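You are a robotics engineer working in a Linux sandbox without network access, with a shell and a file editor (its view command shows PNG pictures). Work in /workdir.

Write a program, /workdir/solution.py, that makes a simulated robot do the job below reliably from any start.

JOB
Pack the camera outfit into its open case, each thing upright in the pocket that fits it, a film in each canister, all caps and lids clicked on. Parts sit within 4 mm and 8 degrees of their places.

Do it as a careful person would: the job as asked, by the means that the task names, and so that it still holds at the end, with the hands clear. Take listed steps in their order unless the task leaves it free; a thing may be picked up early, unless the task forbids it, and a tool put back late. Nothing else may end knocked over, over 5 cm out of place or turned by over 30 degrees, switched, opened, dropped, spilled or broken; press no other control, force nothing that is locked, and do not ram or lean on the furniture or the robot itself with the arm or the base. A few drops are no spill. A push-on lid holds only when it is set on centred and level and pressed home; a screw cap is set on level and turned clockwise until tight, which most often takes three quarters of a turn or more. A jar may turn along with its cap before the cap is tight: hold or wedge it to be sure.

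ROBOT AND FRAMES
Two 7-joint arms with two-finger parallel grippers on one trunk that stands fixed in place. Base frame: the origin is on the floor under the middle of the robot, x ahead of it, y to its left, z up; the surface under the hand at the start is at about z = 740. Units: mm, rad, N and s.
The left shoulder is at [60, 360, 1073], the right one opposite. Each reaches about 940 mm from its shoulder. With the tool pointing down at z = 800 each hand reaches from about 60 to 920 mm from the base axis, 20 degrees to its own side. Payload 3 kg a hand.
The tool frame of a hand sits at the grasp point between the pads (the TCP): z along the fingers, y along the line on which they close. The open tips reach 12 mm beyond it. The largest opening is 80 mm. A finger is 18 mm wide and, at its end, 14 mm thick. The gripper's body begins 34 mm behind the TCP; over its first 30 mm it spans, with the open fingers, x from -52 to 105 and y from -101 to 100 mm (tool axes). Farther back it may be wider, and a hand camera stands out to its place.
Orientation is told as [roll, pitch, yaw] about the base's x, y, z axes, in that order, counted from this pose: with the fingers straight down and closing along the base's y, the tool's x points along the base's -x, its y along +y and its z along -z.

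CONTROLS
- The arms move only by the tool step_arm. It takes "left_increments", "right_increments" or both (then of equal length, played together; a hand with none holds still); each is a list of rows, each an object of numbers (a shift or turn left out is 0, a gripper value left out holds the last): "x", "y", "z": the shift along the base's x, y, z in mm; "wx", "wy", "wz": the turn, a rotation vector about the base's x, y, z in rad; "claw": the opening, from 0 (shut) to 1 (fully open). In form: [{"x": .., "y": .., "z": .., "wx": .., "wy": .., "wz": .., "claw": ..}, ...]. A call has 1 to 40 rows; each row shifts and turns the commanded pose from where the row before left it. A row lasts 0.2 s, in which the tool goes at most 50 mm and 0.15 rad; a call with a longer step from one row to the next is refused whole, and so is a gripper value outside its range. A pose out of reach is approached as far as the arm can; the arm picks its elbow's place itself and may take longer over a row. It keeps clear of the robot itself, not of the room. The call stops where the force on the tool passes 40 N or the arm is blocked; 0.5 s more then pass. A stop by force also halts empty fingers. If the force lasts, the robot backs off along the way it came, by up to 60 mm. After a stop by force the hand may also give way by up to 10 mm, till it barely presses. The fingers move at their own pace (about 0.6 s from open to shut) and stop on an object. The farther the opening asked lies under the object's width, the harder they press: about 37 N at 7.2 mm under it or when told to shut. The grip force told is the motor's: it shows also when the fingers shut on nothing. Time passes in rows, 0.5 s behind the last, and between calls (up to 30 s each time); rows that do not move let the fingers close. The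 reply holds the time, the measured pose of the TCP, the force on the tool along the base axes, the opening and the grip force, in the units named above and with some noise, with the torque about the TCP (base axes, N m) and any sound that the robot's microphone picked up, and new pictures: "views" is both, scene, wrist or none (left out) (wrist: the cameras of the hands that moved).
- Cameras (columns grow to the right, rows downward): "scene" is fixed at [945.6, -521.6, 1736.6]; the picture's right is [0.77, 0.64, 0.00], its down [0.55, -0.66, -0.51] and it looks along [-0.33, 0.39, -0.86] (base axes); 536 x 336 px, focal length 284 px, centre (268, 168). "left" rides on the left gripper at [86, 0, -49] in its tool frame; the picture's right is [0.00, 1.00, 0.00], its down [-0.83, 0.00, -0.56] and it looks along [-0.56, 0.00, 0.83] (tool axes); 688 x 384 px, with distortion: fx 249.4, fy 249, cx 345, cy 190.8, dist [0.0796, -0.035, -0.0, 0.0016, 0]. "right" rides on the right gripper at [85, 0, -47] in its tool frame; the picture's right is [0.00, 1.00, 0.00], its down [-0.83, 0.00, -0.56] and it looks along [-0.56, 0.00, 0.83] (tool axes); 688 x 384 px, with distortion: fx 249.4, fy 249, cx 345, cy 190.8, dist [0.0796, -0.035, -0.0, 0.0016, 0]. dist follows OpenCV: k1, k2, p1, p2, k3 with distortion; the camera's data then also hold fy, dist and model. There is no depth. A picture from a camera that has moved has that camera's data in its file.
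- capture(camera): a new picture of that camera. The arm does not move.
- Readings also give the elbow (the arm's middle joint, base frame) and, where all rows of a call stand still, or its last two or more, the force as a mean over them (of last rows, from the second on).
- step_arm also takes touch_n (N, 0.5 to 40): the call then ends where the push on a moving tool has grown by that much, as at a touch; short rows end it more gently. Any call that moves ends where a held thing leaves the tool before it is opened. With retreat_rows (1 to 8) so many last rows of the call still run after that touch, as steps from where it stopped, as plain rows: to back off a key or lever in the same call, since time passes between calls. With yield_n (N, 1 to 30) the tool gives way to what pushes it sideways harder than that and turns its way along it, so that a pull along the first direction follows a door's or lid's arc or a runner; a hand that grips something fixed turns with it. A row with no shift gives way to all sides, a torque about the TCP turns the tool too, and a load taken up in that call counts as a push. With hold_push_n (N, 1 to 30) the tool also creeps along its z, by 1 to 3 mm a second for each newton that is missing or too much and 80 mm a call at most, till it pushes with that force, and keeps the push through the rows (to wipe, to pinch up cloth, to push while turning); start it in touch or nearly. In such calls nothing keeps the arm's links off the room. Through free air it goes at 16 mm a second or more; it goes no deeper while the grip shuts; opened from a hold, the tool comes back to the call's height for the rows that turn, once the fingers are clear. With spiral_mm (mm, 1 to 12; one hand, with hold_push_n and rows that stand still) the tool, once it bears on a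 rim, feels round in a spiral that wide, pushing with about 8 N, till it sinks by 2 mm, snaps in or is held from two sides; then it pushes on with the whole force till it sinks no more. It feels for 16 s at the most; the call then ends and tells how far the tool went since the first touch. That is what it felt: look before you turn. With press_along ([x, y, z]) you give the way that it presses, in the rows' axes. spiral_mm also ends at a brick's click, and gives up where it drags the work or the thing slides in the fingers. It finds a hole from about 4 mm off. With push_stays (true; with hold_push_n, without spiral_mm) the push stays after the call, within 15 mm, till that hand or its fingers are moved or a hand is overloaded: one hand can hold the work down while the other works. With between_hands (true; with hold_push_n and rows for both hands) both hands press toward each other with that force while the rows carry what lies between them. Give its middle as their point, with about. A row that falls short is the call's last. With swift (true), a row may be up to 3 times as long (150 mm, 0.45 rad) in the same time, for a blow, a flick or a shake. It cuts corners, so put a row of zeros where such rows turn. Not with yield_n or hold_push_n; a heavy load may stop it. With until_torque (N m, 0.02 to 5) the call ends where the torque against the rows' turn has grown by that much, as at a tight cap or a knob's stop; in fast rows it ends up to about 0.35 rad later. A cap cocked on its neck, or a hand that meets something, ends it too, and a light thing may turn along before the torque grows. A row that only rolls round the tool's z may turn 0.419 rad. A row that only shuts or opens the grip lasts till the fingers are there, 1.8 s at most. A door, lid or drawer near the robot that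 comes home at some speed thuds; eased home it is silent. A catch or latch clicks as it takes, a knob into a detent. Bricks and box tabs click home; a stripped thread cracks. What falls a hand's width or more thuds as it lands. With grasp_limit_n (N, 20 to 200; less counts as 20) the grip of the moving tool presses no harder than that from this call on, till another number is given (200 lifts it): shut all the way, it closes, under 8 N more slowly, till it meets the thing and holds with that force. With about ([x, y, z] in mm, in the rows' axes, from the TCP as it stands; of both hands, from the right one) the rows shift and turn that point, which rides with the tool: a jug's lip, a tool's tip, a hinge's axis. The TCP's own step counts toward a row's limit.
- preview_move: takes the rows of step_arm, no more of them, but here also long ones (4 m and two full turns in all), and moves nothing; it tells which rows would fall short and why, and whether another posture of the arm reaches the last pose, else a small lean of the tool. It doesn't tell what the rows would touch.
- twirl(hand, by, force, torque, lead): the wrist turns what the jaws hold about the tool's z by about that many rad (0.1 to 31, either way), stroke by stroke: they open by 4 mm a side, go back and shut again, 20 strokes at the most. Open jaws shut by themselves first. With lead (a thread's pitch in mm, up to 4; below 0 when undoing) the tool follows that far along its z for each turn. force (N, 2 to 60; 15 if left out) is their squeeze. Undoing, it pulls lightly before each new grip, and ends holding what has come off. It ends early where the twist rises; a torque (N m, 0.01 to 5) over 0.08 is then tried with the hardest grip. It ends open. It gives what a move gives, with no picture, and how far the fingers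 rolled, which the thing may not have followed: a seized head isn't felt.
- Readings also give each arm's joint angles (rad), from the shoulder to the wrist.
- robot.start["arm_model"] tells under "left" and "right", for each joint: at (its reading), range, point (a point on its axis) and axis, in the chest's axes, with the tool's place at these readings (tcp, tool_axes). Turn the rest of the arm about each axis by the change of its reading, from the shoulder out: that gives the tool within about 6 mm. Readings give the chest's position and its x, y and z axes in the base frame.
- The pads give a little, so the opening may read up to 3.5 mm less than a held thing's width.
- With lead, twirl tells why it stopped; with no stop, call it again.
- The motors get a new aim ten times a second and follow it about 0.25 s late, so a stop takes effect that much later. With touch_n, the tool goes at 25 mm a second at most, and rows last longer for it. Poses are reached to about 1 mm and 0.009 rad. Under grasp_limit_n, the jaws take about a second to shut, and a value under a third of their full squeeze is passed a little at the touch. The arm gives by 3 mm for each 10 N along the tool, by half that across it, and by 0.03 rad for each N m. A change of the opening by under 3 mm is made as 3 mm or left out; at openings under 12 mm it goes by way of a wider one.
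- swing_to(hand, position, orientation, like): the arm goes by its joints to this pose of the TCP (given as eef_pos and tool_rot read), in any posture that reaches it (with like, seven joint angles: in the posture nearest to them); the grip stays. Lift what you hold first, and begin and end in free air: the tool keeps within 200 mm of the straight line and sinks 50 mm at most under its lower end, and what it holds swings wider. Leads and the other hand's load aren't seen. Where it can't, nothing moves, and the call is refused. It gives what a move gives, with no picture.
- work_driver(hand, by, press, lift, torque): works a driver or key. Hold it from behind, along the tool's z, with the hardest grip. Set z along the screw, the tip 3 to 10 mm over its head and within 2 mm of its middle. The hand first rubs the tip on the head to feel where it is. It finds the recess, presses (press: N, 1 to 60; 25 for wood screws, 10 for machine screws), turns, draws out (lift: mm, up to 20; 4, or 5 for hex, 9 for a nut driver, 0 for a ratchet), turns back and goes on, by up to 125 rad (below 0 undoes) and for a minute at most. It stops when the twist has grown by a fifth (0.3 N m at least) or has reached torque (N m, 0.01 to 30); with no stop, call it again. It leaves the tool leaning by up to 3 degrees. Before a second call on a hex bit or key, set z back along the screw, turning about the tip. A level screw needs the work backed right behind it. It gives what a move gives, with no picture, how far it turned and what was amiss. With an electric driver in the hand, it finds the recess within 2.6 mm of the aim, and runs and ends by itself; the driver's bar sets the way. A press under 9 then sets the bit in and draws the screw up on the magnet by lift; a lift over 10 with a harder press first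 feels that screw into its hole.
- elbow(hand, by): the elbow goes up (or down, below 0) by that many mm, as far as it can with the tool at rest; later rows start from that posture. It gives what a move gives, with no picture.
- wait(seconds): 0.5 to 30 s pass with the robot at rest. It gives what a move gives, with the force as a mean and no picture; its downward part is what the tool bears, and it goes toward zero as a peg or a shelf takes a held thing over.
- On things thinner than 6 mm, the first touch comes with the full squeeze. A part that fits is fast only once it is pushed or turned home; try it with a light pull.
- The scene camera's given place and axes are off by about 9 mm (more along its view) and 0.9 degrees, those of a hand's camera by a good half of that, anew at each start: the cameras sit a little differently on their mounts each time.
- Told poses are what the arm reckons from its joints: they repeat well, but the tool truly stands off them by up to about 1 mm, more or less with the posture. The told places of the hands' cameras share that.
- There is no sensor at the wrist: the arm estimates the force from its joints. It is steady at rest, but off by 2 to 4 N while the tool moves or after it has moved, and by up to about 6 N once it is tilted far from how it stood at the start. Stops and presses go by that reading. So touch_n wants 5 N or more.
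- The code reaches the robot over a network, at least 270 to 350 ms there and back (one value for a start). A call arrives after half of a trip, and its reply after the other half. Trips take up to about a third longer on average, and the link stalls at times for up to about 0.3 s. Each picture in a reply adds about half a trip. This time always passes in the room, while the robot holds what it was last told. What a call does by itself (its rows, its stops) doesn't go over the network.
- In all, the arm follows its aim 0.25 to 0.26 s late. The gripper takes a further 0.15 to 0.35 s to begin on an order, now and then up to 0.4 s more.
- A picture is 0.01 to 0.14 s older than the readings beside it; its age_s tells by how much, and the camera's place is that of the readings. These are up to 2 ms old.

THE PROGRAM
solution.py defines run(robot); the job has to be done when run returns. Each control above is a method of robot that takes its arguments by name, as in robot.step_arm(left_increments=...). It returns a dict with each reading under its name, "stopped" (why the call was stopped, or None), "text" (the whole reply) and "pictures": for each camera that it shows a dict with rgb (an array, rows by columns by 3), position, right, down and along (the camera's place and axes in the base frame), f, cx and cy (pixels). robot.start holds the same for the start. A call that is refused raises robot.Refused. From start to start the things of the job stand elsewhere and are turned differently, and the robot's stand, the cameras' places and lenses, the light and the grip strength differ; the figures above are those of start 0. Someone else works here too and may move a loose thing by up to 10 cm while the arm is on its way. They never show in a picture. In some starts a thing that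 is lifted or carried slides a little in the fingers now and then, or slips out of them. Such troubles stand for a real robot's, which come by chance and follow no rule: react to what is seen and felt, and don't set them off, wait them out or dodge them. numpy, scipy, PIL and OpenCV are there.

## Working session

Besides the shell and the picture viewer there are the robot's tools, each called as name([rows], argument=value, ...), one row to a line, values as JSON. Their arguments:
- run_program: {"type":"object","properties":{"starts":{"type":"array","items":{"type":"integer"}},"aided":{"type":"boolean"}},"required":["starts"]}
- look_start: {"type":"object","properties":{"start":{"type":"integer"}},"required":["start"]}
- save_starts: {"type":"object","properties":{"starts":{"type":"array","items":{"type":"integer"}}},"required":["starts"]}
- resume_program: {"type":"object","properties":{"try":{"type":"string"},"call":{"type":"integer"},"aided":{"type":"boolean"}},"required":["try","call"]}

Start 0 reads:
time_s: 0.0
left_eef_pos: [535.0, 132.2, 1054.3]
left_tool_rot: [0.0, 0.0, -0.002]
left_wrist_force: [0.0, 0.0, 0.0]
left_moment: [0.0, 0.0, 0.0]
left_width: 80.0
left_finger_force: 0.1
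left_joint angles: [0.356, -0.044, 0.091, 2.166, 0.005, 1.019, 0.442]
left_elbow: [120.9, 329.1, 1391.9]
right_eef_pos: [535.5, -308.1, 1070.2]
right_tool_rot: [0.0, 0.0, 0.0]
right_wrist_force: [0.0, 0.0, 0.0]
right_moment: [0.0, 0.0, 0.0]
right_width: 80.0
right_finger_force: 0.1
right_joint angles: [0.024, -0.204, 0.08, 2.302, 0.019, 1.044, 0.094]
right_elbow: [76.1, -353.0, 1399.0]
chest position: [-0.1, -0.1, 1073.1]
chest axes: [[1.0, 0.0, 0.0], [0.0, 1.0, 0.0], [0.0, 0.0, 1.0]]
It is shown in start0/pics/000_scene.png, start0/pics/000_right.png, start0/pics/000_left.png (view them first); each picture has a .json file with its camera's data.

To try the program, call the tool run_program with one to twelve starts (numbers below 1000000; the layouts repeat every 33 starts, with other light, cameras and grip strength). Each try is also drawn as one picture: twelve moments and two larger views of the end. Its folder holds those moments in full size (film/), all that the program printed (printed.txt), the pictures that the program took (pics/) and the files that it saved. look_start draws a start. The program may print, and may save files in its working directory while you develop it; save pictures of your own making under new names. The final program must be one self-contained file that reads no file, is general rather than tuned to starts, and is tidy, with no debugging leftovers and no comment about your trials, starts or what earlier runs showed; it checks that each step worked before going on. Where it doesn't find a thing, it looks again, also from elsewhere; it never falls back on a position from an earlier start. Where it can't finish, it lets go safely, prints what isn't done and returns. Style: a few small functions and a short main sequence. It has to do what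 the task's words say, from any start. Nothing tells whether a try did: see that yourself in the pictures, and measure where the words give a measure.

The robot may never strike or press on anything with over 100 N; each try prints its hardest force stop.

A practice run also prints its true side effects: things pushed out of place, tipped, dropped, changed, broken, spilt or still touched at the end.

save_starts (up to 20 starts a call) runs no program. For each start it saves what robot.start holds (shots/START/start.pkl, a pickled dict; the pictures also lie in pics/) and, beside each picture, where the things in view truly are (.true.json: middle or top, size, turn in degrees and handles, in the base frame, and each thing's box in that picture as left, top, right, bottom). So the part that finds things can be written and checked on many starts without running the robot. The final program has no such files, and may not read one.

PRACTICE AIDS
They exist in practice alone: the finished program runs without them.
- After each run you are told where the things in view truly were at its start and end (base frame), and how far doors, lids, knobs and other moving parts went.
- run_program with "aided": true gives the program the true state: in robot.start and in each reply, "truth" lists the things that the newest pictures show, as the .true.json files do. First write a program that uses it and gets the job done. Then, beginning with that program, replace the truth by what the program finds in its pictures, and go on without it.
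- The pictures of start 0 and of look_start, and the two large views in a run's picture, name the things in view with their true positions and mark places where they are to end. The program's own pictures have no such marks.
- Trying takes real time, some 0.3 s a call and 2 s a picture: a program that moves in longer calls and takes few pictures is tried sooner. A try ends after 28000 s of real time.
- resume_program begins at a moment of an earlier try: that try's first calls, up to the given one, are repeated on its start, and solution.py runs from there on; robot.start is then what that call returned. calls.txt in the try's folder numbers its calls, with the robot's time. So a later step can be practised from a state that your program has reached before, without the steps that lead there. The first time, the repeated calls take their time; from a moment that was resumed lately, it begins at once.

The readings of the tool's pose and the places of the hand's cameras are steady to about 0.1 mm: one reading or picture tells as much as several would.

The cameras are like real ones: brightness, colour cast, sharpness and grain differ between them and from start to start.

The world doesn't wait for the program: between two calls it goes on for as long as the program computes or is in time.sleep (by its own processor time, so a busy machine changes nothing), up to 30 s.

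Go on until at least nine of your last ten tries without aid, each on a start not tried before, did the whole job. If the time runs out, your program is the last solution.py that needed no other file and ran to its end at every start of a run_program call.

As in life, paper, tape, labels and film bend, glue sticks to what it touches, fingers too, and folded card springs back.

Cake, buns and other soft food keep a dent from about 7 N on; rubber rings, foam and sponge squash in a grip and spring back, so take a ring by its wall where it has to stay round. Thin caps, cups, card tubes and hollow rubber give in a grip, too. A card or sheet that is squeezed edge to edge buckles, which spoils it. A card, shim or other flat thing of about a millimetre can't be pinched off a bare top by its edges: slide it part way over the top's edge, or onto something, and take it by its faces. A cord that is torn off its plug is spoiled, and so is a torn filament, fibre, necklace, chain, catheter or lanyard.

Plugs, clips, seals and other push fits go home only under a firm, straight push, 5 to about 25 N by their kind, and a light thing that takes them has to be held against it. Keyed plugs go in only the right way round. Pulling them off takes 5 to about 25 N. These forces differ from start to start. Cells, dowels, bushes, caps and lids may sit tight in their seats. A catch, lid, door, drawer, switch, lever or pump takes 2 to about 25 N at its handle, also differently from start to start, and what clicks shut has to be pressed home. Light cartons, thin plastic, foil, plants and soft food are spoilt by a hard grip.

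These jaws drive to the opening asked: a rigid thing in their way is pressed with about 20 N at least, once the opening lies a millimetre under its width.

```bash
cd /workdir; ls -laR . | head -50; for f in start0/pics/*.json; do echo $f; cat $f; echo; done; nproc; free -g; python3 -c "import cv2, numpy, scipy; print(cv2.__version__, numpy.__version__, scipy.__version__)"
```

```text
.:
total 16
drwxr-xr-x  4 agent agent 4096 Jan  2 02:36 .
drwxr-xr-x 22 root  root  4096 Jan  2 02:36 ..
drwxr-xr-x  2 agent agent 4096 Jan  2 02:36 pics
drwxr-xr-x  3 agent agent 4096 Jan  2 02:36 start0

./pics:
total 8
drwxr-xr-x 2 agent agent 4096 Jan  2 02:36 .
drwxr-xr-x 4 agent agent 4096 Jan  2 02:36 ..

./start0:
total 12
drwxr-xr-x 3 agent agent 4096 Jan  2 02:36 .
drwxr-xr-x 4 agent agent 4096 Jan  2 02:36 ..
drwxr-xr-x 2 agent agent 4096 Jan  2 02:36 pics

./start0/pics:
total 920
drwxr-xr-x 2 agent agent   4096 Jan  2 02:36 .
drwxr-xr-x 3 agent agent   4096 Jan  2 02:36 ..
-rw-r--r-- 1 agent agent    269 Jan  1  1970 000_left.json
-rw-r--r-- 1 agent agent 301083 Jan  1  1970 000_left.png
-rw-r--r-- 1 agent agent    266 Jan  1  1970 000_right.json
-rw-r--r-- 1 agent agent 318974 Jan  1  1970 000_right.png
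-rw-r--r-- 1 agent agent    196 Jan  1  1970 000_scene.json
-rw-r--r-- 1 agent agent 296394 Jan  1  1970 000_scene.png
start0/pics/000_left.json
{"position": [448.8, 131.6, 1103.0], "right": [0.0023, 1.0, -0.0009], "down": [0.8279, -0.0014, 0.5608], "along": [0.5608, -0.002, -0.8279], "f": 249.4, "cx": 345.0, "cy": 190.8, "fy": 249.0, "dist": [0.0796, -0.035, -0.0, 0.0016, 0], "model": "radial", "age_s": 0.035}
start0/pics/000_right.json
{"position": [451.2, -308.5, 1118.0], "right": [0.0006, 1.0, -0.0], "down": [0.8278, -0.0004, 0.561], "along": [0.561, -0.0004, -0.8278], "f": 249.4, "cx": 345.0, "cy": 190.8, "fy": 249.0, "dist": [0.0796, -0.035, -0.0, 0.0016, 0], "model": "radial", "age_s": 0.049}
start0/pics/000_scene.json
{"position": [945.6, -521.6, 1736.6], "right": [0.7698, 0.6383, 0.0], "down": [0.5482, -0.6612, -0.5122], "along": [-0.3269, 0.3943, -0.8589], "f": 283.8, "cx": 268.0, "cy": 168.0, "age_s": 0.026}
2
               total        used        free      shared  buff/cache   available
Mem:               3           0           3           0           0           3
Swap:              0           0           0
4.12.0 2.3.5 1.16.1
```

View /workdir/start0/pics/000_scene.png

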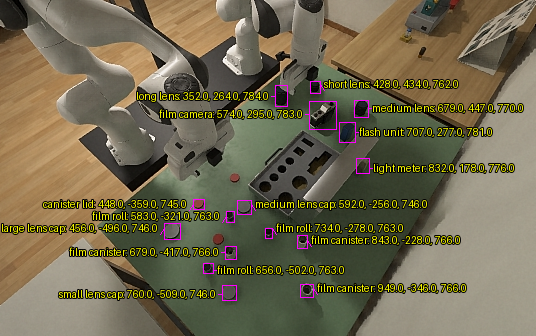

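View /workdir/start0/pics/000_left.png

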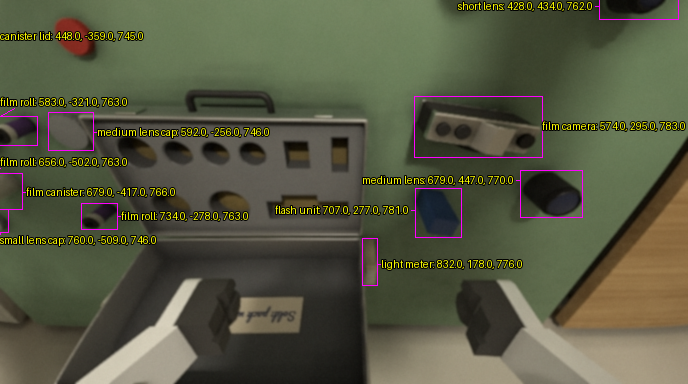

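View /workdir/start0/pics/000_right.png

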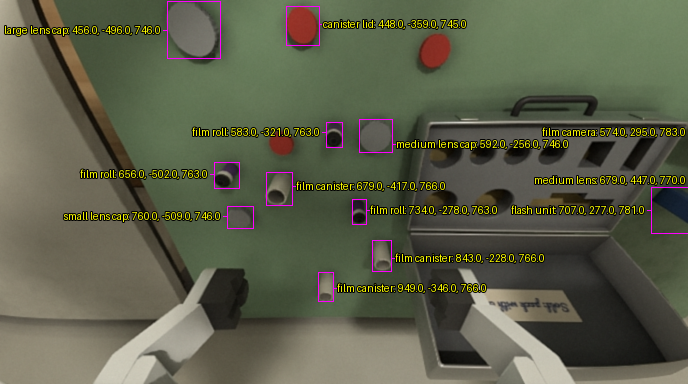

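save_starts(starts=[0,1,2,3,4,5,6,7,8,9,10,11,12,13,14,15,16,17,18,19])

```text
shots/0: start.pkl, pics/000_scene.true.json, pics/000_right.true.json, pics/000_left.true.json
shots/1: start.pkl, pics/000_scene.true.json, pics/000_right.true.json, pics/000_left.true.json
shots/2: start.pkl, pics/000_scene.true.json, pics/000_right.true.json, pics/000_left.true.json
shots/3: start.pkl, pics/000_scene.true.json, pics/000_right.true.json, pics/000_left.true.json
shots/4: start.pkl, pics/000_scene.true.json, pics/000_right.true.json, pics/000_left.true.json
shots/5: start.pkl, pics/000_scene.true.json, pics/000_right.true.json, pics/000_left.true.json
shots/6: start.pkl, pics/000_scene.true.json, pics/000_right.true.json, pics/000_left.true.json
shots/7: start.pkl, pics/000_scene.true.json, pics/000_right.true.json, pics/000_left.true.json
shots/8: start.pkl, pics/000_scene.true.json, pics/000_right.true.json, pics/000_left.true.json
shots/9: start.pkl, pics/000_scene.true.json, pics/000_right.true.json, pics/000_left.true.json
shots/10: start.pkl, pics/000_scene.true.json, pics/000_right.true.json, pics/000_left.true.json
shots/11: start.pkl, pics/000_scene.true.json, pics/000_right.true.json, pics/000_left.true.json
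shots/12: start.pkl, pics/000_scene.true.json, pics/000_right.true.json, pics/000_left.true.json
shots/13: start.pkl, pics/000_scene.true.json, pics/000_right.true.json, pics/000_left.true.json
shots/14: start.pkl, pics/000_scene.true.json, pics/000_right.true.json, pics/000_left.true.json
shots/15: start.pkl, pics/000_scene.true.json, pics/000_right.true.json, pics/000_left.true.json
shots/16: start.pkl, pics/000_scene.true.json, pics/000_right.true.json, pics/000_left.true.json
shots/17: start.pkl, pics/000_scene.true.json, pics/000_right.true.json, pics/000_left.true.json
shots/18: start.pkl, pics/000_scene.true.json, pics/000_right.true.json, pics/000_left.true.json
shots/19: start.pkl, pics/000_scene.true.json, pics/000_right.true.json, pics/000_left.true.json
```

look_start(start=1)

```text
time_s: 0.0
left_eef_pos: [545.6, 238.4, 1088.9]
left_tool_rot: [0.0, 0.0, 0.0]
left_wrist_force: [0.0, 0.0, 0.0]
left_moment: [0.0, 0.0, 0.0]
left_width: 79.9
left_finger_force: 0.0
left_joint angles: [0.131, -0.155, 0.11, 2.199, 0.019, 1.096, 0.23]
left_elbow: [91.1, 347.1, 1398.1]
right_eef_pos: [626.0, -215.4, 1005.6]
right_tool_rot: [0.0, 0.002, 0.0]
right_wrist_force: [0.0, 0.0, 0.0]
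right_moment: [0.0, 0.0, 0.0]
right_width: 79.9
right_finger_force: 0.0
right_joint angles: [0.175, 0.176, 0.079, 2.018, -0.016, 0.949, 0.26]
right_elbow: [193.0, -330.1, 1369.8]
chest position: [0.2, 0.1, 1072.9]
chest axes: [[1.0, -0.0002, 0.0], [0.0002, 1.0, 0.0], [0.0, 0.0, 1.0]]
pictures: runs/002_start1/pics/000_scene.png, runs/002_start1/pics/000_right.png, runs/002_start1/pics/000_left.png
```

save_starts(starts=[20,21,22,23,24,25,26,27,28,29,30,31,32])

```text
shots/20: start.pkl, pics/000_scene.true.json, pics/000_right.true.json, pics/000_left.true.json
shots/21: start.pkl, pics/000_scene.true.json, pics/000_right.true.json, pics/000_left.true.json
shots/22: start.pkl, pics/000_scene.true.json, pics/000_right.true.json, pics/000_left.true.json
shots/23: start.pkl, pics/000_scene.true.json, pics/000_right.true.json, pics/000_left.true.json
shots/24: start.pkl, pics/000_scene.true.json, pics/000_right.true.json, pics/000_left.true.json
shots/25: start.pkl, pics/000_scene.true.json, pics/000_right.true.json, pics/000_left.true.json
shots/26: start.pkl, pics/000_scene.true.json, pics/000_right.true.json, pics/000_left.true.json
shots/27: start.pkl, pics/000_scene.true.json, pics/000_right.true.json, pics/000_left.true.json
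shots/28: start.pkl, pics/000_scene.true.json, pics/000_right.true.json, pics/000_left.true.json
shots/29: start.pkl, pics/000_scene.true.json, pics/000_right.true.json, pics/000_left.true.json
shots/30: start.pkl, pics/000_scene.true.json, pics/000_right.true.json, pics/000_left.true.json
shots/31: start.pkl, pics/000_scene.true.json, pics/000_right.true.json, pics/000_left.true.json
shots/32: start.pkl, pics/000_scene.true.json, pics/000_right.true.json, pics/000_left.true.json
```

```bash
cd /workdir; ls -R shots/0; cat shots/0/pics/000_scene.true.json; echo; cat shots/0/pics/000_left.true.json; echo; python3 -c "
import pickle
d=pickle.load(open('shots/0/start.pkl','rb'))
for k,v in d.items():
    if k=='pictures':
        for c,p in v.items(): print(c,{a:(b.shape if hasattr(b,'shape') else b) for a,b in p.items()})
    else: print(k,repr(v))
"
```

```text
shots/0:
pics
start.pkl

shots/0/pics:
000_left.json
000_left.png
000_left.true.json
000_right.json
000_right.png
000_right.true.json
000_scene.json
000_scene.png
000_scene.true.json
{"time_s": 0.0, "things": [{"name": "film camera", "centre": [574.0, 295.0, 783.0], "size": [128.0, 46.0, 86.0], "yaw": 81.0, "tilt": 0, "foot_top_z": [740.0, 826.0], "box": [309, 101, 336, 129]}, {"name": "light meter", "centre": [832.0, 178.0, 776.0], "size": [22.0, 52.0, 72.0], "yaw": 89.0, "tilt": 0, "foot_top_z": [740.0, 812.0], "box": [356, 158, 369, 173]}, {"name": "flash unit", "centre": [707.0, 277.0, 781.0], "size": [32.0, 40.0, 82.0], "yaw": 169.0, "tilt": 0, "foot_top_z": [740.0, 822.0], "box": [339, 122, 355, 142]}, {"name": "short lens", "centre": [428.0, 434.0, 762.0], "size": [45.0, 45.0, 44.0], "yaw": 89.0, "tilt": 0, "foot_top_z": [740.0, 784.0], "box": [310, 81, 320, 93]}, {"name": "medium lens", "centre": [679.0,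 447.0, 770.0], "size": [52.0, 52.0, 60.0], "yaw": -86.0, "tilt": 0, "foot_top_z": [740.0, 800.0], "box": [354, 100, 368, 117]}, {"name": "long lens", "centre": [352.0, 264.0, 784.0], "size": [58.0, 58.0, 88.0], "yaw": -75.0, "tilt": 0, "foot_top_z": [740.0, 828.0], "box": [275, 85, 287, 106]}, {"name": "film canister", "centre": [949.0, -346.0, 766.0], "size": [33.0, 33.0, 53.0], "yaw": 102.0, "tilt": 0, "foot_top_z": [740.0, 793.0], "box": [300, 284, 313, 297]}, {"name": "film roll", "centre": [734.0, -278.0, 763.0], "size": [24.0, 24.0, 47.0], "yaw": -74.0, "tilt": 0, "foot_top_z": [740.0, 787.0], "box": [265, 228, 272, 238]}, {"name": "film canister", "centre": [843.0, -228.0, 766.0], "size": [33.0, 33.0, 53.0], "yaw": 138.0, "tilt": 0, "foot_top_z": [740.0, 793.0], "box": [297, 235, 307, 248]}, {"name": "film roll", "centre": [656.0, -502.0, 763.0], "size": [24.0, 24.0, 47.0], "yaw": -86.0, "tilt": 0, "foot_top_z": [740.0, 787.0], "box": [203, 263, 213, 273]}, {"name": "film canister", "centre": [679.0, -417.0, 766.0], "size": [33.0, 33.0, 53.0], "yaw": -1.0, "tilt": 0, "foot_top_z": [740.0, 793.0], "box": [225, 246, 236, 259]}, {"name": "film roll", "centre": [583.0, -321.0, 763.0], "size": [24.0, 24.0, 47.0], "yaw": 85.0, "tilt": 0, "foot_top_z": [740.0, 787.0], "box": [226, 211, 234, 222]}, {"name": "small lens cap", "centre": [760.0, -509.0, 746.0], "size": [45.0, 45.0, 12.0], "yaw": 171.0, "tilt": 0, "foot_top_z": [740.0, 752.0], "box": [222, 285, 236, 300]}, {"name": "medium lens cap", "centre": [592.0, -256.0, 746.0], "size": [52.0, 52.0, 12.0], "yaw": -144.0, "tilt": 0, "foot_top_z": [740.0, 752.0], "box": [237, 200, 251, 214]}, {"name": "large lens cap", "centre": [456.0, -496.0, 746.0], "size": [58.0, 58.0, 12.0], "yaw": -157.0, "tilt": 0, "foot_top_z": [740.0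, 752.0], "box": [164, 223, 180, 239]}, {"name": "canister lid", "centre": [448.0, -359.0, 745.0], "size": [39.0, 39.0, 10.0], "yaw": 87.0, "tilt": 0, "foot_top_z": [740.0, 750.0], "box": [193, 199, 204, 209]}]}
{"time_s": 0.0, "things": [{"name": "film camera", "centre": [574.0, 295.0, 783.0], "size": [128.0, 46.0, 86.0], "yaw": 81.0, "tilt": 0, "foot_top_z": [740.0, 826.0], "box": [414, 96, 542, 157]}, {"name": "light meter", "centre": [832.0, 178.0, 776.0], "size": [22.0, 52.0, 72.0], "yaw": 89.0, "tilt": 0, "foot_top_z": [740.0, 812.0], "box": [362, 238, 377, 285]}, {"name": "flash unit", "centre": [707.0, 277.0, 781.0], "size": [32.0, 40.0, 82.0], "yaw": 169.0, "tilt": 0, "foot_top_z": [740.0, 822.0], "box": [415, 188, 461, 237]}, {"name": "short lens", "centre": [428.0, 434.0, 762.0], "size": [45.0, 45.0, 44.0], "yaw": 89.0, "tilt": 0, "foot_top_z": [740.0, 784.0], "box": [599, -44, 678, 19]}, {"name": "medium lens", "centre": [679.0, 447.0, 770.0], "size": [52.0, 52.0, 60.0], "yaw": -86.0, "tilt": 0, "foot_top_z": [740.0, 800.0], "box": [520, 170, 582, 217]}, {"name": "long lens", "centre": [352.0, 264.0, 784.0], "size": [58.0, 58.0, 88.0], "yaw": -75.0, "tilt": 0, "foot_top_z": [740.0, 828.0]}, {"name": "film canister", "centre": [949.0, -346.0, 766.0], "size": [33.0, 33.0, 53.0], "yaw": 102.0, "tilt": 0, "foot_top_z": [740.0, 793.0]}, {"name": "film roll", "centre": [734.0, -278.0, 763.0], "size": [24.0, 24.0, 47.0], "yaw": -74.0, "tilt": 0, "foot_top_z": [740.0, 787.0], "box": [81, 203, 117, 229]}, {"name": "film canister", "centre": [843.0, -228.0, 766.0], "size": [33.0, 33.0, 53.0], "yaw": 138.0, "tilt": 0, "foot_top_z": [740.0, 793.0]}, {"name": "film roll", "centre": [656.0, -502.0, 763.0], "size": [24.0, 24.0, 47.0], "yaw": -86.0, "tilt": 0, "foot_top_z":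 [740.0, 787.0], "box": [-47, 163, -29, 190]}, {"name": "film canister", "centre": [679.0, -417.0, 766.0], "size": [33.0, 33.0, 53.0], "yaw": -1.0, "tilt": 0, "foot_top_z": [740.0, 793.0], "box": [-29, 173, 22, 209]}, {"name": "film roll", "centre": [583.0, -321.0, 763.0], "size": [24.0, 24.0, 47.0], "yaw": 85.0, "tilt": 0, "foot_top_z": [740.0, 787.0], "box": [-9, 116, 37, 145]}, {"name": "small lens cap", "centre": [760.0, -509.0, 746.0], "size": [45.0, 45.0, 12.0], "yaw": 171.0, "tilt": 0, "foot_top_z": [740.0, 752.0], "box": [-21, 209, 8, 232]}, {"name": "medium lens cap", "centre": [592.0, -256.0, 746.0], "size": [52.0, 52.0, 12.0], "yaw": -144.0, "tilt": 0, "foot_top_z": [740.0, 752.0], "box": [48, 112, 93, 150]}, {"name": "large lens cap", "centre": [456.0, -496.0, 746.0], "size": [58.0, 58.0, 12.0], "yaw": -157.0, "tilt": 0, "foot_top_z": [740.0, 752.0]}, {"name": "canister lid", "centre": [448.0, -359.0, 745.0], "size": [39.0, 39.0, 10.0], "yaw": 87.0, "tilt": 0, "foot_top_z": [740.0, 750.0], "box": [-26, 19, -12, 51]}]}
stopped None
text 'time_s: 0.0\nleft_eef_pos: [535.0, 132.2, 1054.3]\nleft_tool_rot: [0.0, 0.0, -0.002]\nleft_wrist_force: [0.0, 0.0, 0.0]\nleft_moment: [0.0, 0.0, 0.0]\nleft_width: 80.0\nleft_finger_force: 0.1\nleft_joint angles: [0.356, -0.044, 0.091, 2.166, 0.005, 1.019, 0.442]\nleft_elbow: [120.9, 329.1, 1391.9]\nright_eef_pos: [535.5, -308.1, 1070.2]\nright_tool_rot: [0.0, 0.0, 0.0]\nright_wrist_force: [0.0, 0.0, 0.0]\nright_moment: [0.0, 0.0, 0.0]\nright_width: 80.0\nright_finger_force: 0.1\nright_joint angles: [0.024, -0.204, 0.08, 2.302, 0.019, 1.044, 0.094]\nright_elbow: [76.1, -353.0, 1399.0]\nchest position: [-0.1, -0.1, 1073.1]\nchest axes: [[1.0, 0.0, 0.0], [0.0, 1.0, 0.0], [0.0, 0.0, 1.0]]'
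time_s 0.0
left_eef_pos [535.0, 132.2, 1054.3]
left_tool_rot [0.0, 0.0, -0.002]
left_wrist_force [0.0, 0.0, 0.0]
left_moment [0.0, 0.0, 0.0]
left_width 80.0
left_finger_force 0.1
left_joint angles [0.356, -0.044, 0.091, 2.166, 0.005, 1.019, 0.442]
left_elbow [120.9, 329.1, 1391.9]
right_eef_pos [535.5, -308.1, 1070.2]
right_tool_rot [0.0, 0.0, 0.0]
right_wrist_force [0.0, 0.0, 0.0]
right_moment [0.0, 0.0, 0.0]
right_width 80.0
right_finger_force 0.1
right_joint angles [0.024, -0.204, 0.08, 2.302, 0.019, 1.044, 0.094]
right_elbow [76.1, -353.0, 1399.0]
chest position [-0.1, -0.1, 1073.1]
chest axes [[1.0, 0.0, 0.0], [0.0, 1.0, 0.0], [0.0, 0.0, 1.0]]
scene {'position': (3,), 'right': (3,), 'down': (3,), 'along': (3,), 'f': 283.8, 'cx': 268.0, 'cy': 168.0, 'age_s': 0.026, 'rgb': (336, 536, 3)}
right {'position': (3,), 'right': (3,), 'down': (3,), 'along': (3,), 'f': 249.4, 'cx': 345.0, 'cy': 190.8, 'fy': 249.0, 'dist': (5,), 'model': 'radial', 'age_s': 0.049, 'rgb': (384, 688, 3)}
left {'position': (3,), 'right': (3,), 'down': (3,), 'along': (3,), 'f': 249.4, 'cx': 345.0, 'cy': 190.8, 'fy': 249.0, 'dist': (5,), 'model': 'radial', 'age_s': 0.035, 'rgb': (384, 688, 3)}
arm_model {'left': {'at': [0.35605, -0.04381, 0.09006, 2.16648, 0.00524, 1.0184, 0.44122], 'range': [[-2.86234, 2.86234], [-1.72788, 1.72788], [-2.86234, 2.86234], [0.10472, 3.03687], [-2.86234, 2.86234], [-0.57596, 3.12414], [-3.64774, 2.07694]], 'point': [[60.0, 360.0, 0.0], [60.0, 360.0, 0.0], [47.0, 364.8, 315.7], [121.4, 329.3, 319.3], [455.6, 170.0, 188.1], [455.6, 170.0, 188.1], [535.1, 132.2, 81.2]], 'axis': [[0.0, 0.0, -1.0], [0.3485, 0.9373, 0.0], [0.0411, -0.0153, -0.999], [0.4314, 0.9022, 0.0039], [-0.769, 0.3654, 0.5245], [0.4289, 0.9034, -0.0005], [0.0, 0.0006, 1.0]], 'slides': [False, False, False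, False, False, False, False], 'tcp': [535.1, 132.2, -18.8], 'tool_axes': [[-1.0, 0.002, 0.0], [0.002, 1.0, -0.0006], [0.0, -0.0006, -1.0]]}, 'right': {'at': [0.02496, -0.20385, 0.08011, 2.30139, 0.01868, 1.04336, 0.09407], 'range': [[-2.86234, 2.86234], [-1.72788, 1.72788], [-2.86234, 2.86234], [0.10472, 3.03687], [-2.86234, 2.86234], [-0.57596, 3.12414], [-3.64774, 2.07694]], 'point': [[60.0, -360.0, 0.0], [60.0, -360.0, 0.0], [-4.0, -361.6, 309.5], [76.4, -353.0, 326.1], [448.0, -316.4, 204.2], [448.0, -316.4, 204.2], [535.6, -308.2, 97.2]], 'axis': [[0.0, 0.0, 1.0], [-0.0249, 0.9997, 0.0], [-0.2024, -0.0051, 0.9793], [-0.1032, 0.9945, -0.0162], [0.8604, 0.081, -0.5032], [-0.0938, 0.9956, 0.0], [0.0002, 0.0, -1.0]], 'slides': [False, False, False, False, False, False, False], 'tcp': [535.6, -308.2, -2.8], 'tool_axes': [[-1.0, 0.0002, -0.0002], [0.0002, 1.0, 0.0], [0.0002, 0.0, -1.0]]}}
```

View /workdir/runs/002_start1/pics/000_scene.png

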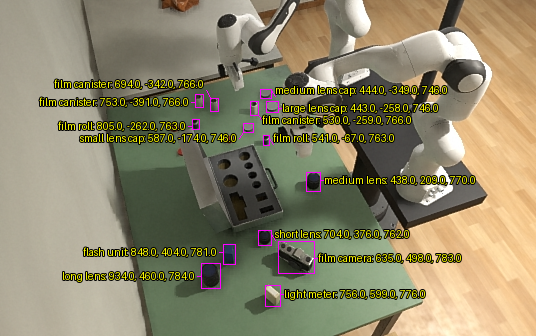

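```bash
cd /workdir; cat > survey.py <<'E'
import pickle, json, numpy as np
for s in range(33):
    d=pickle.load(open(f'shots/{s}/start.pkl','rb'))
    th={}
    for c in ['scene','left','right']:
        for t in json.load(open(f'shots/{s}/pics/000_{c}.true.json'))['things']:
            th[(t['name'],tuple(t['centre']))]=t
    print('==',s,'L',d['left_eef_pos'],'R',d['right_eef_pos'],'chest',d['chest position'],'cam',d['pictures']['scene']['position'],d['pictures']['scene']['f'], d['pictures']['left']['f'], d['pictures']['left']['rgb'].shape, d['pictures']['scene']['rgb'].shape)
    print('   ', '; '.join(f"{t['name']} {t['centre'][0]:.0f},{t['centre'][1]:.0f},{t['foot_top_z'][0]:.0f} {t['size'] if s<3 else ''}" for k,t in sorted(th.items())))
E
python3 survey.py
```

```text
== 0 L [535.0, 132.2, 1054.3] R [535.5, -308.1, 1070.2] chest [-0.1, -0.1, 1073.1] cam [ 945.6 -521.6 1736.6] 283.8 249.4 (384, 688, 3) (336, 536, 3)
    canister lid 448,-359,740 [39.0, 39.0, 10.0]; film camera 574,295,740 [128.0, 46.0, 86.0]; film canister 679,-417,740 [33.0, 33.0, 53.0]; film canister 843,-228,740 [33.0, 33.0, 53.0]; film canister 949,-346,740 [33.0, 33.0, 53.0]; film roll 583,-321,740 [24.0, 24.0, 47.0]; film roll 656,-502,740 [24.0, 24.0, 47.0]; film roll 734,-278,740 [24.0, 24.0, 47.0]; flash unit 707,277,740 [32.0, 40.0, 82.0]; large lens cap 456,-496,740 [58.0, 58.0, 12.0]; light meter 832,178,740 [22.0, 52.0, 72.0]; long lens 352,264,740 [58.0, 58.0, 88.0]; medium lens 679,447,740 [52.0, 52.0, 60.0]; medium lens cap 592,-256,740 [52.0, 52.0, 12.0]; short lens 428,434,740 [45.0, 45.0, 44.0]; small lens cap 760,-509,740 [45.0, 45.0, 12.0]
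== 1 L [545.6, 238.4, 1088.9] R [626.0, -215.4, 1005.6] chest [0.2, 0.1, 1072.9] cam [ 948.7 1153.1 2293.3] 461.6 249.4 (384, 688, 3) (336, 536, 3)
    canister lid 895,-141,740 [39.0, 39.0, 10.0]; film camera 635,498,740 [128.0, 46.0, 86.0]; film canister 530,-259,740 [33.0, 33.0, 53.0]; film canister 694,-342,740 [33.0, 33.0, 53.0]; film canister 753,-391,740 [33.0, 33.0, 53.0]; film roll 541,-67,740 [24.0, 24.0, 47.0]; film roll 805,-262,740 [24.0, 24.0, 47.0]; film roll 834,-198,740 [24.0, 24.0, 47.0]; flash unit 848,404,740 [32.0, 40.0, 82.0]; large lens cap 443,-258,740 [58.0, 58.0, 12.0]; light meter 756,599,740 [22.0, 52.0, 72.0]; long lens 934,460,740 [58.0, 58.0, 88.0]; medium lens 438,209,740 [52.0, 52.0, 60.0]; medium lens cap 444,-349,740 [52.0, 52.0, 12.0]; short lens 704,376,740 [45.0, 45.0, 44.0]; small lens cap 587,-174,740 [45.0, 45.0, 12.0]
== 2 L [572.9, 254.8, 1030.5] R [394.3, -614.1, 1011.0] chest [0.1, -0.0, 1073.1] cam [ 927.6 -645.8 1760.1] 329.0 249.4 (384, 688, 3) (336, 536, 3)
    canister lid 436,-223,740 [39.0, 39.0, 10.0]; film camera 613,488,740 [128.0, 46.0, 86.0]; film canister 585,-146,740 [33.0, 33.0, 53.0]; film canister 703,-232,740 [33.0, 33.0, 53.0]; film canister 721,-322,740 [33.0, 33.0, 53.0]; film roll 619,-339,740 [24.0, 24.0, 47.0]; film roll 828,-251,740 [24.0, 24.0, 47.0]; film roll 903,-202,740 [24.0, 24.0, 47.0]; flash unit 910,374,740 [32.0, 40.0, 82.0]; large lens cap 595,-456,740 [58.0, 58.0, 12.0]; light meter 863,574,740 [22.0, 52.0, 72.0]; long lens 721,357,740 [58.0, 58.0, 88.0]; medium lens 531,395,740 [52.0, 52.0, 60.0]; medium lens cap 897,-102,740 [52.0, 52.0, 12.0]; short lens 408,178,740 [45.0, 45.0, 44.0]; small lens cap 859,-328,740 [45.0, 45.0, 12.0]
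== 3 L [599.4, 178.9, 1020.3] R [632.4, -297.6, 1077.0] chest [0.1, 0.2, 1072.9] cam [ 969.5  487.9 1633.4] 325.9 249.4 (384, 688, 3) (336, 536, 3)
    canister lid 535,-351,740 ; film camera 731,349,740 ; film canister 460,-226,740 ; film canister 829,-226,740 ; film canister 855,-283,740 ; film roll 534,-273,740 ; film roll 670,-370,740 ; film roll 789,-417,740 ; flash unit 861,356,740 ; large lens cap 386,-275,740 ; light meter 857,98,740 ; long lens 871,215,740 ; medium lens 617,238,740 ; medium lens cap 712,-284,740 ; short lens 436,-100,740 ; small lens cap 720,-432,740 
== 4 L [582.8, 193.5, 1054.4] R [518.0, -229.1, 1066.1] chest [0.1, -0.0, 1073.1] cam [ 200.1  800.4 1468.8] 390.0 249.4 (384, 688, 3) (336, 536, 3)
    canister lid 849,-241,740 ; film camera 619,430,740 ; film canister 591,-184,740 ; film canister 657,-154,740 ; film canister 667,-453,740 ; film roll 370,-212,740 ; film roll 389,-309,740 ; film roll 709,-211,740 ; flash unit 429,356,740 ; large lens cap 369,-108,740 ; light meter 832,305,740 ; long lens 749,332,740 ; medium lens 747,462,740 ; medium lens cap 477,-281,740 ; short lens 671,568,740 ; small lens cap 734,-411,740 
== 5 L [599.4, 276.5, 1031.2] R [552.3, -140.7, 1020.6] chest [0.0, 0.1, 1072.9] cam [ 906.5 -519.3 1712.3] 285.2 249.4 (384, 688, 3) (336, 536, 3)
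    canister lid 452,-288,740 ; film camera 717,470,740 ; film canister 644,-264,740 ; film canister 852,-420,740 ; film canister 863,-162,740 ; film roll 420,100,740 ; film roll 604,-143,740 ; film roll 721,-263,740 ; flash unit 896,210,740 ; large lens cap 524,-211,740 ; light meter 708,355,740 ; long lens 472,424,740 ; medium lens 477,319,740 ; medium lens cap 745,-185,740 ; short lens 479,166,740 ; small lens cap 471,-51,740 
== 6 L [492.1, 146.6, 1024.2] R [553.3, -298.0, 1076.6] chest [-0.1, -0.0, 1072.9] cam [ 944.8 -520.7 1668.6] 304.2 249.4 (384, 688, 3) (336, 536, 3)
    canister lid 662,-259,740 ; film camera 441,196,740 ; film canister 732,-259,740 ; film canister 773,-425,740 ; film canister 844,-246,740 ; film roll 740,-192,740 ; film roll 837,-135,740 ; film roll 872,-192,740 ; flash unit 644,390,740 ; large lens cap 492,-295,740 ; light meter 680,454,740 ; long lens 929,367,740 ; medium lens 596,288,740 ; medium lens cap 397,21,740 ; short lens 436,334,740 ; small lens cap 537,-471,740 
== 7 L [582.1, 230.0, 1060.0] R [622.8, -262.8, 1006.2] chest [-0.0, -0.0, 1073.2] cam [ 970.2  620.2 1651.9] 299.8 249.4 (384, 688, 3) (336, 536, 3)
    canister lid 852,-318,740 ; film camera 670,494,740 ; film canister 431,62,740 ; film canister 540,-186,740 ; film canister 595,-421,740 ; film roll 753,-320,740 ; film roll 877,-48,740 ; film roll 913,-306,740 ; flash unit 782,540,740 ; large lens cap 629,-332,740 ; light meter 802,334,740 ; long lens 916,211,740 ; medium lens 441,461,740 ; medium lens cap 532,-343,740 ; short lens 719,311,740 ; small lens cap 503,-263,740 
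== 8 L [610.0, 226.0, 1020.6] R [524.3, -214.5, 1015.8] chest [-0.1, -0.2, 1073.1] cam [  659.4 -1045.9  1730.3] 425.5 249.4 (384, 688, 3) (336, 536, 3)
    canister lid 566,-372,740 ; canister lid 853,-168,740 ; film camera 778,515,740 ; film canister 647,-275,740 ; film canister 666,-454,740 ; film canister 766,-288,740 ; film roll 420,-14,740 ; film roll 587,-260,740 ; film roll 844,-326,740 ; flash unit 532,328,740 ; large lens cap 473,-80,740 ; long lens 779,385,740 ; medium lens 609,412,740 ; medium lens cap 758,-186,740 ; short lens 596,516,740 ; small lens cap 461,-177,740 
== 9 L [584.1, 248.0, 1091.3] R [533.6, -212.0, 1029.7] chest [-0.1, 0.1, 1073.0] cam [ 944.9 -946.6 1732. ] 450.6 249.4 (384, 688, 3) (336, 536, 3)
    canister lid 450,25,740 ; film camera 616,346,740 ; film canister 785,-317,740 ; film canister 805,-144,740 ; film canister 875,-121,740 ; film roll 659,-133,740 ; film roll 704,-221,740 ; film roll 761,-400,740 ; flash unit 844,473,740 ; large lens cap 393,-367,740 ; light meter 595,565,740 ; long lens 709,566,740 ; medium lens 807,321,740 ; medium lens cap 588,-261,740 ; short lens 899,338,740 ; small lens cap 528,-363,740 
== 10 L [520.2, 302.1, 1046.1] R [613.3, -189.0, 1067.2] chest [-0.0, 0.1, 1073.2] cam [ 924.   499.3 1690.5] 366.0 249.4 (384, 688, 3) (336, 536, 3)
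    canister lid 602,-266,740 ; film camera 425,287,740 ; film canister 618,-446,740 ; film canister 717,-196,740 ; film canister 864,-144,740 ; film roll 522,-347,740 ; film roll 735,-260,740 ; film roll 850,-68,740 ; flash unit 855,345,740 ; large lens cap 366,-184,740 ; light meter 414,421,740 ; long lens 683,362,740 ; medium lens 565,326,740 ; medium lens cap 479,-94,740 ; short lens 589,468,740 ; small lens cap 587,-142,740 
== 11 L [489.5, 271.8, 1025.5] R [516.6, -203.8, 1062.4] chest [-0.0, -0.0, 1073.2] cam [1006.6 -597.  1561.5] 313.1 249.4 (384, 688, 3) (336, 536, 3)
    canister lid 467,-24,740 ; film camera 695,431,740 ; film canister 394,-212,740 ; film canister 787,-220,740 ; film canister 873,-134,740 ; film roll 557,-110,740 ; film roll 793,-297,740 ; film roll 794,-80,740 ; flash unit 548,627,740 ; large lens cap 682,-174,740 ; light meter 931,376,740 ; long lens 875,304,740 ; medium lens 439,401,740 ; medium lens cap 591,-192,740 ; short lens 387,194,740 ; small lens cap 677,-426,740 
== 12 L [504.2, 195.4, 1040.7] R [508.7, -302.0, 1034.4] chest [0.0, -0.1, 1072.9] cam [ 827.5  734.1 1536.5] 324.4 249.4 (384, 688, 3) (336, 536, 3)
    canister lid 347,-125,740 ; film camera 814,460,740 ; film canister 547,-244,740 ; film canister 712,-394,740 ; film canister 731,-272,740 ; film roll 563,-347,740 ; film roll 641,-328,740 ; film roll 768,-342,740 ; flash unit 444,123,740 ; large lens cap 564,-438,740 ; light meter 667,333,740 ; long lens 885,246,740 ; medium lens 645,475,740 ; medium lens cap 658,-210,740 ; short lens 790,286,740 ; small lens cap 448,-340,740 
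== 13 L [509.0, 261.7, 1065.8] R [510.3, -189.4, 1052.6] chest [0.2, -0.1, 1072.9] cam [ 960.  -490.1 1667.7] 295.9 249.4 (384, 688, 3) (336, 536, 3)
    canister lid 622,-378,740 ; film camera 600,354,740 ; film canister 401,-160,740 ; film canister 735,-382,740 ; film canister 740,-248,740 ; film roll 805,-411,740 ; film roll 811,-174,740 ; film roll 882,-80,740 ; flash unit 831,525,740 ; large lens cap 655,-151,740 ; light meter 855,447,740 ; long lens 834,289,740 ; medium lens 630,517,740 ; medium lens cap 646,-255,740 ; short lens 413,102,740 ; small lens cap 520,-246,740 
== 14 L [532.4, 198.2, 1084.2] R [603.7, -248.1, 1022.1] chest [0.1, -0.0, 1073.0] cam [1003.   609.6 1623.7] 355.6 249.4 (384, 688, 3) (336, 536, 3)
    canister lid 554,-237,740 ; film camera 713,448,740 ; film canister 673,-228,740 ; film canister 704,-389,740 ; film canister 823,-372,740 ; film roll 437,0,740 ; film roll 449,-277,740 ; film roll 626,-332,740 ; flash unit 943,220,740 ; large lens cap 830,-163,740 ; light meter 728,202,740 ; long lens 857,234,740 ; medium lens 478,396,740 ; medium lens cap 702,-513,740 ; short lens 645,289,740 ; small lens cap 589,-463,740 
== 15 L [579.5, 174.1, 1030.0] R [554.7, -281.6, 1095.3] chest [-0.1, 0.1, 1073.1] cam [ 944.8 -813.3 1400.2] 361.5 249.4 (384, 688, 3) (336, 536, 3)
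    canister lid 693,-282,740 ; film camera 677,305,740 ; film canister 701,-359,740 ; film canister 783,-251,740 ; film canister 952,-311,740 ; film roll 655,-487,740 ; film roll 878,-178,740 ; film roll 907,-126,740 ; flash unit 562,229,740 ; large lens cap 424,-383,740 ; light meter 892,60,740 ; long lens 828,366,740 ; medium lens 410,207,740 ; medium lens cap 465,-219,740 ; short lens 452,306,740 ; small lens cap 573,-498,740 
== 16 L [541.6, 202.8, 1051.6] R [474.8, -199.3, 1027.2] chest [-0.0, 0.0, 1072.9] cam [ 754.7 -906.6 1814.9] 457.6 249.4 (384, 688, 3) (336, 536, 3)
    canister lid 859,-356,740 ; film camera 864,333,740 ; film canister 671,-172,740 ; film canister 768,-262,740 ; film canister 919,-151,740 ; film roll 481,-62,740 ; film roll 659,-312,740 ; film roll 823,-105,740 ; flash unit 512,344,740 ; large lens cap 557,-195,740 ; light meter 644,421,740 ; long lens 765,540,740 ; medium lens 646,315,740 ; medium lens cap 428,-342,740 ; short lens 563,423,740 ; small lens cap 666,-381,740 
== 17 L [482.0, 56.6, 1044.8] R [426.4, -325.8, 1002.9] chest [-0.0, -0.0, 1073.2] cam [ 917.8 -858.7 1933.7] 388.8 249.4 (384, 688, 3) (336, 536, 3)
    canister lid 881,-292,740 ; film camera 712,260,740 ; film canister 648,-381,740 ; film canister 686,-299,740 ; film canister 788,-514,740 ; film roll 506,-374,740 ; film roll 728,-362,740 ; film roll 756,-267,740 ; flash unit 412,282,740 ; large lens cap 467,-144,740 ; light meter 547,362,740 ; long lens 698,409,740 ; medium lens 817,388,740 ; medium lens cap 416,-236,740 ; short lens 934,170,740 ; small lens cap 719,-468,740 
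== 18 L [581.6, 218.0, 1019.2] R [577.4, -208.2, 1064.9] chest [0.0, -0.2, 1073.0] cam [ 937.3 -716.4 1489.2] 315.2 249.4 (384, 688, 3) (336, 536, 3)
    canister lid 363,-134,740 ; film camera 662,369,740 ; film canister 541,-317,740 ; film canister 732,-189,740 ; film canister 897,-350,740 ; film roll 476,-24,740 ; film roll 491,163,740 ; film roll 623,-385,740 ; flash unit 896,466,740 ; large lens cap 621,-286,740 ; light meter 703,506,740 ; long lens 433,295,740 ; medium lens 514,456,740 ; medium lens cap 520,-135,740 ; short lens 425,184,740 ; small lens cap 374,-281,740 
== 19 L [477.2, 259.0, 1043.1] R [511.0, -185.2, 1022.1] chest [0.0, 0.0, 1073.0] cam [ 773.7  718.1 1748.2] 333.5 249.4 (384, 688, 3) (336, 536, 3)
    canister lid 756,-103,740 ; film camera 514,626,740 ; film canister 398,-164,740 ; film canister 818,-327,740 ; film canister 855,-228,740 ; film roll 592,-406,740 ; film roll 662,-144,740 ; film roll 763,-204,740 ; flash unit 730,513,740 ; large lens cap 407,-51,740 ; light meter 509,372,740 ; long lens 882,372,740 ; medium lens 590,381,740 ; medium lens cap 437,174,740 ; short lens 404,272,740 ; small lens cap 588,-207,740 
== 20 L [566.7, 291.2, 1037.1] R [595.1, -190.0, 1091.5] chest [-0.1, 0.0, 1072.9] cam [ 991.   531.5 1730.9] 334.5 249.4 (384, 688, 3) (336, 536, 3)
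    canister lid 538,-499,740 ; film camera 626,385,740 ; film canister 668,-355,740 ; film canister 819,-291,740 ; film canister 895,-46,740 ; film roll 470,-116,740 ; film roll 610,-428,740 ; film roll 619,-208,740 ; flash unit 737,425,740 ; large lens cap 725,-257,740 ; light meter 630,548,740 ; long lens 831,515,740 ; medium lens 479,341,740 ; medium lens cap 697,-498,740 ; short lens 483,485,740 ; small lens cap 879,-158,740 
== 21 L [643.6, 124.5, 1043.7] R [482.9, -264.1, 1040.4] chest [0.0, 0.1, 1072.9] cam [ 975.3 -856.3 1558.8] 286.1 249.4 (384, 688, 3) (336, 536, 3)
    canister lid 657,-537,740 ; film camera 560,224,740 ; film canister 517,-383,740 ; film canister 627,-648,740 ; film canister 671,-425,740 ; film roll 572,-417,740 ; film roll 584,-552,740 ; film roll 584,-325,740 ; flash unit 483,68,740 ; large lens cap 405,-246,740 ; light meter 874,99,740 ; long lens 790,129,740 ; medium lens 646,378,740 ; medium lens cap 883,-413,740 ; short lens 757,290,740 ; small lens cap 841,-326,740 
== 22 L [536.7, 115.3, 1046.1] R [540.3, -263.5, 1062.7] chest [0.1, 0.1, 1073.0] cam [ 869.9  502.2 1715.2] 324.9 249.4 (384, 688, 3) (336, 536, 3)
    canister lid 444,-102,740 ; film camera 658,333,740 ; film canister 472,-354,740 ; film canister 712,-505,740 ; film canister 904,-214,740 ; film roll 553,-233,740 ; film roll 730,-236,740 ; film roll 777,-296,740 ; flash unit 721,323,740 ; large lens cap 792,-551,740 ; light meter 654,222,740 ; long lens 479,221,740 ; medium lens 822,188,740 ; medium lens cap 593,-471,740 ; short lens 532,339,740 ; small lens cap 348,-462,740 
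== 23 L [575.6, 335.9, 1040.5] R [585.9, -111.2, 1016.8] chest [0.1, 0.0, 1073.0] cam [ 932.4 -641.3 1487.2] 309.9 249.4 (384, 688, 3) (336, 536, 3)
    canister lid 861,-133,740 ; film camera 608,442,740 ; film canister 405,-310,740 ; film canister 791,-166,740 ; film canister 823,-58,740 ; film roll 463,-189,740 ; film roll 712,-375,740 ; film roll 717,-146,740 ; flash unit 612,639,740 ; large lens cap 466,-45,740 ; light meter 771,362,740 ; long lens 770,593,740 ; medium lens 479,447,740 ; medium lens cap 676,-289,740 ; short lens 452,219,740 ; small lens cap 515,-275,740 
== 24 L [620.7, 158.9, 1064.7] R [553.8, -240.8, 1015.9] chest [0.1, -0.2, 1073.0] cam [ 879.2 -584.8 1669.4] 286.0 249.4 (384, 688, 3) (336, 536, 3)
    canister lid 445,-147,740 ; film camera 614,243,740 ; film canister 536,-343,740 ; film canister 634,-397,740 ; film canister 951,-397,740 ; film roll 447,-456,740 ; film roll 559,-430,740 ; film roll 888,-189,740 ; flash unit 787,376,740 ; large lens cap 461,-359,740 ; light meter 627,435,740 ; long lens 610,348,740 ; medium lens 705,405,740 ; medium lens cap 618,-312,740 ; short lens 385,187,740 ; small lens cap 784,-324,740 
== 25 L [541.9, 146.0, 1050.9] R [530.0, -272.1, 1091.8] chest [0.1, 0.1, 1073.2] cam [ 151.4 -775.8 1507.2] 378.1 249.4 (384, 688, 3) (336, 536, 3)
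    canister lid 612,-254,740 ; film camera 373,162,740 ; film canister 398,-416,740 ; film canister 739,-380,740 ; film canister 790,-232,740 ; film roll 553,-255,740 ; film roll 683,-259,740 ; film roll 893,-239,740 ; flash unit 804,283,740 ; large lens cap 576,-392,740 ; light meter 745,217,740 ; long lens 619,353,740 ; medium lens 807,504,740 ; medium lens cap 455,-285,740 ; short lens 441,32,740 ; small lens cap 936,-327,740 
== 26 L [544.9, 185.6, 1051.5] R [486.4, -207.4, 1080.4] chest [0.2, 0.0, 1073.2] cam [ 928.5 -928.3 1778.8] 445.2 249.4 (384, 688, 3) (336, 536, 3)
    canister lid 463,-58,740 ; film camera 641,346,740 ; film canister 694,-210,740 ; film canister 836,-165,740 ; film canister 859,-253,740 ; film roll 422,-307,740 ; film roll 571,-222,740 ; film roll 758,-208,740 ; flash unit 886,276,740 ; large lens cap 586,-435,740 ; light meter 589,538,740 ; long lens 404,79,740 ; medium lens 526,323,740 ; medium lens cap 455,-176,740 ; short lens 609,419,740 ; small lens cap 868,-329,740 
== 27 L [651.3, 145.4, 1082.2] R [511.0, -429.8, 1080.1] chest [0.0, -0.1, 1073.0] cam [  947.2 -1214.6  2292. ] 461.6 249.4 (384, 688, 3) (336, 536, 3)
    canister lid 845,-202,740 ; film camera 769,397,740 ; film canister 471,-342,740 ; film canister 836,-463,740 ; film canister 873,-561,740 ; film roll 549,-352,740 ; film roll 557,-561,740 ; film roll 659,-547,740 ; flash unit 882,181,740 ; large lens cap 833,-320,740 ; light meter 450,66,740 ; long lens 672,236,740 ; medium lens 640,113,740 ; medium lens cap 394,-448,740 ; short lens 546,178,740 ; small lens cap 602,-412,740 
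== 28 L [624.0, 221.3, 1079.8] R [482.1, -246.6, 1056.5] chest [0.1, 0.1, 1073.0] cam [ 837.5 -756.3 1783.3] 262.9 249.4 (384, 688, 3) (336, 536, 3)
    canister lid 856,-558,740 ; film camera 468,380,740 ; film canister 442,-455,740 ; film canister 524,-638,740 ; film canister 922,-238,740 ; film roll 439,-212,740 ; film roll 584,-418,740 ; film roll 880,-360,740 ; flash unit 587,171,740 ; large lens cap 414,-277,740 ; light meter 605,120,740 ; long lens 757,153,740 ; medium lens 834,362,740 ; medium lens cap 773,-638,740 ; short lens 549,287,740 ; small lens cap 626,-516,740 
== 29 L [622.4, 162.5, 1039.8] R [539.2, -239.6, 1076.0] chest [-0.0, -0.1, 1073.0] cam [   -5.8 -1121.   1571.6] 461.6 249.4 (384, 688, 3) (336, 536, 3)
    canister lid 437,-89,740 ; film camera 606,300,740 ; film canister 442,-233,740 ; film canister 636,-376,740 ; film canister 956,-308,740 ; film roll 583,-254,740 ; film roll 657,-449,740 ; film roll 933,-219,740 ; flash unit 488,427,740 ; large lens cap 430,51,740 ; light meter 509,224,740 ; long lens 834,302,740 ; medium lens 729,413,740 ; medium lens cap 816,-237,740 ; short lens 696,249,740 ; small lens cap 333,-169,740 
== 30 L [525.0, 166.8, 1097.3] R [503.3, -227.9, 1076.9] chest [0.0, -0.0, 1073.1] cam [ 794.2 -811.2 1499. ] 331.7 249.4 (384, 688, 3) (336, 536, 3)
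    canister lid 440,-146,740 ; film camera 725,371,740 ; film canister 702,-133,740 ; film canister 758,-279,740 ; film canister 792,-206,740 ; film roll 636,-324,740 ; film roll 652,-235,740 ; film roll 736,-469,740 ; flash unit 668,501,740 ; large lens cap 451,-343,740 ; light meter 426,288,740 ; long lens 916,266,740 ; medium lens 491,470,740 ; medium lens cap 588,-164,740 ; short lens 624,386,740 ; small lens cap 758,-374,740 
== 31 L [557.4, 194.7, 1059.7] R [623.5, -259.4, 1019.6] chest [0.0, 0.2, 1073.1] cam [ 888.5  535.4 1769.9] 292.6 249.4 (384, 688, 3) (336, 536, 3)
    canister lid 833,-263,740 ; film camera 631,362,740 ; film canister 666,-441,740 ; film canister 765,-147,740 ; film canister 857,-155,740 ; film roll 428,-52,740 ; film roll 446,-180,740 ; film roll 891,-43,740 ; flash unit 889,506,740 ; large lens cap 657,-316,740 ; light meter 839,319,740 ; long lens 478,421,740 ; medium lens 343,234,740 ; medium lens cap 559,-423,740 ; short lens 529,555,740 ; small lens cap 532,-172,740 
== 32 L [552.5, 202.3, 1003.0] R [523.8, -331.0, 1072.9] chest [0.0, 0.1, 1073.0] cam [1093.2  288.  1720. ] 322.0 249.4 (384, 688, 3) (336, 536, 3)
    canister lid 729,-246,740 ; film camera 671,253,740 ; film canister 468,-314,740 ; film canister 836,-244,740 ; film canister 870,-447,740 ; film roll 645,-402,740 ; film roll 744,-379,740 ; film roll 812,-348,740 ; flash unit 520,390,740 ; large lens cap 637,-320,740 ; light meter 463,231,740 ; long lens 931,255,740 ; medium lens 669,407,740 ; medium lens cap 530,-240,740 ; short lens 779,237,740 ; small lens cap 680,-478,740 
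```

```bash
cd /workdir; mkdir -p view; cat > mont.py <<'E'
import pickle, numpy as np, cv2
for cam in ['scene','left','right']:
  for k,rng in enumerate([range(0,12),range(12,24),range(24,33)]):
    ims=[]
    for s in rng:
        d=pickle.load(open(f'shots/{s}/start.pkl','rb'))
        im=cv2.resize(d['pictures'][cam]['rgb'][:,:,::-1],(600,350))
        cv2.putText(im,str(s),(5,25),0,0.8,(0,255,255),2)
        ims.append(im)
    while len(ims)<12: ims.append(np.zeros_like(ims[0]))
    cv2.imwrite(f'view/m_{cam}_{k}.png',np.vstack([np.hstack(ims[i*3:i*3+3]) for i in range(4)]))
E
python3 mont.py
```

```text
(no output)
```

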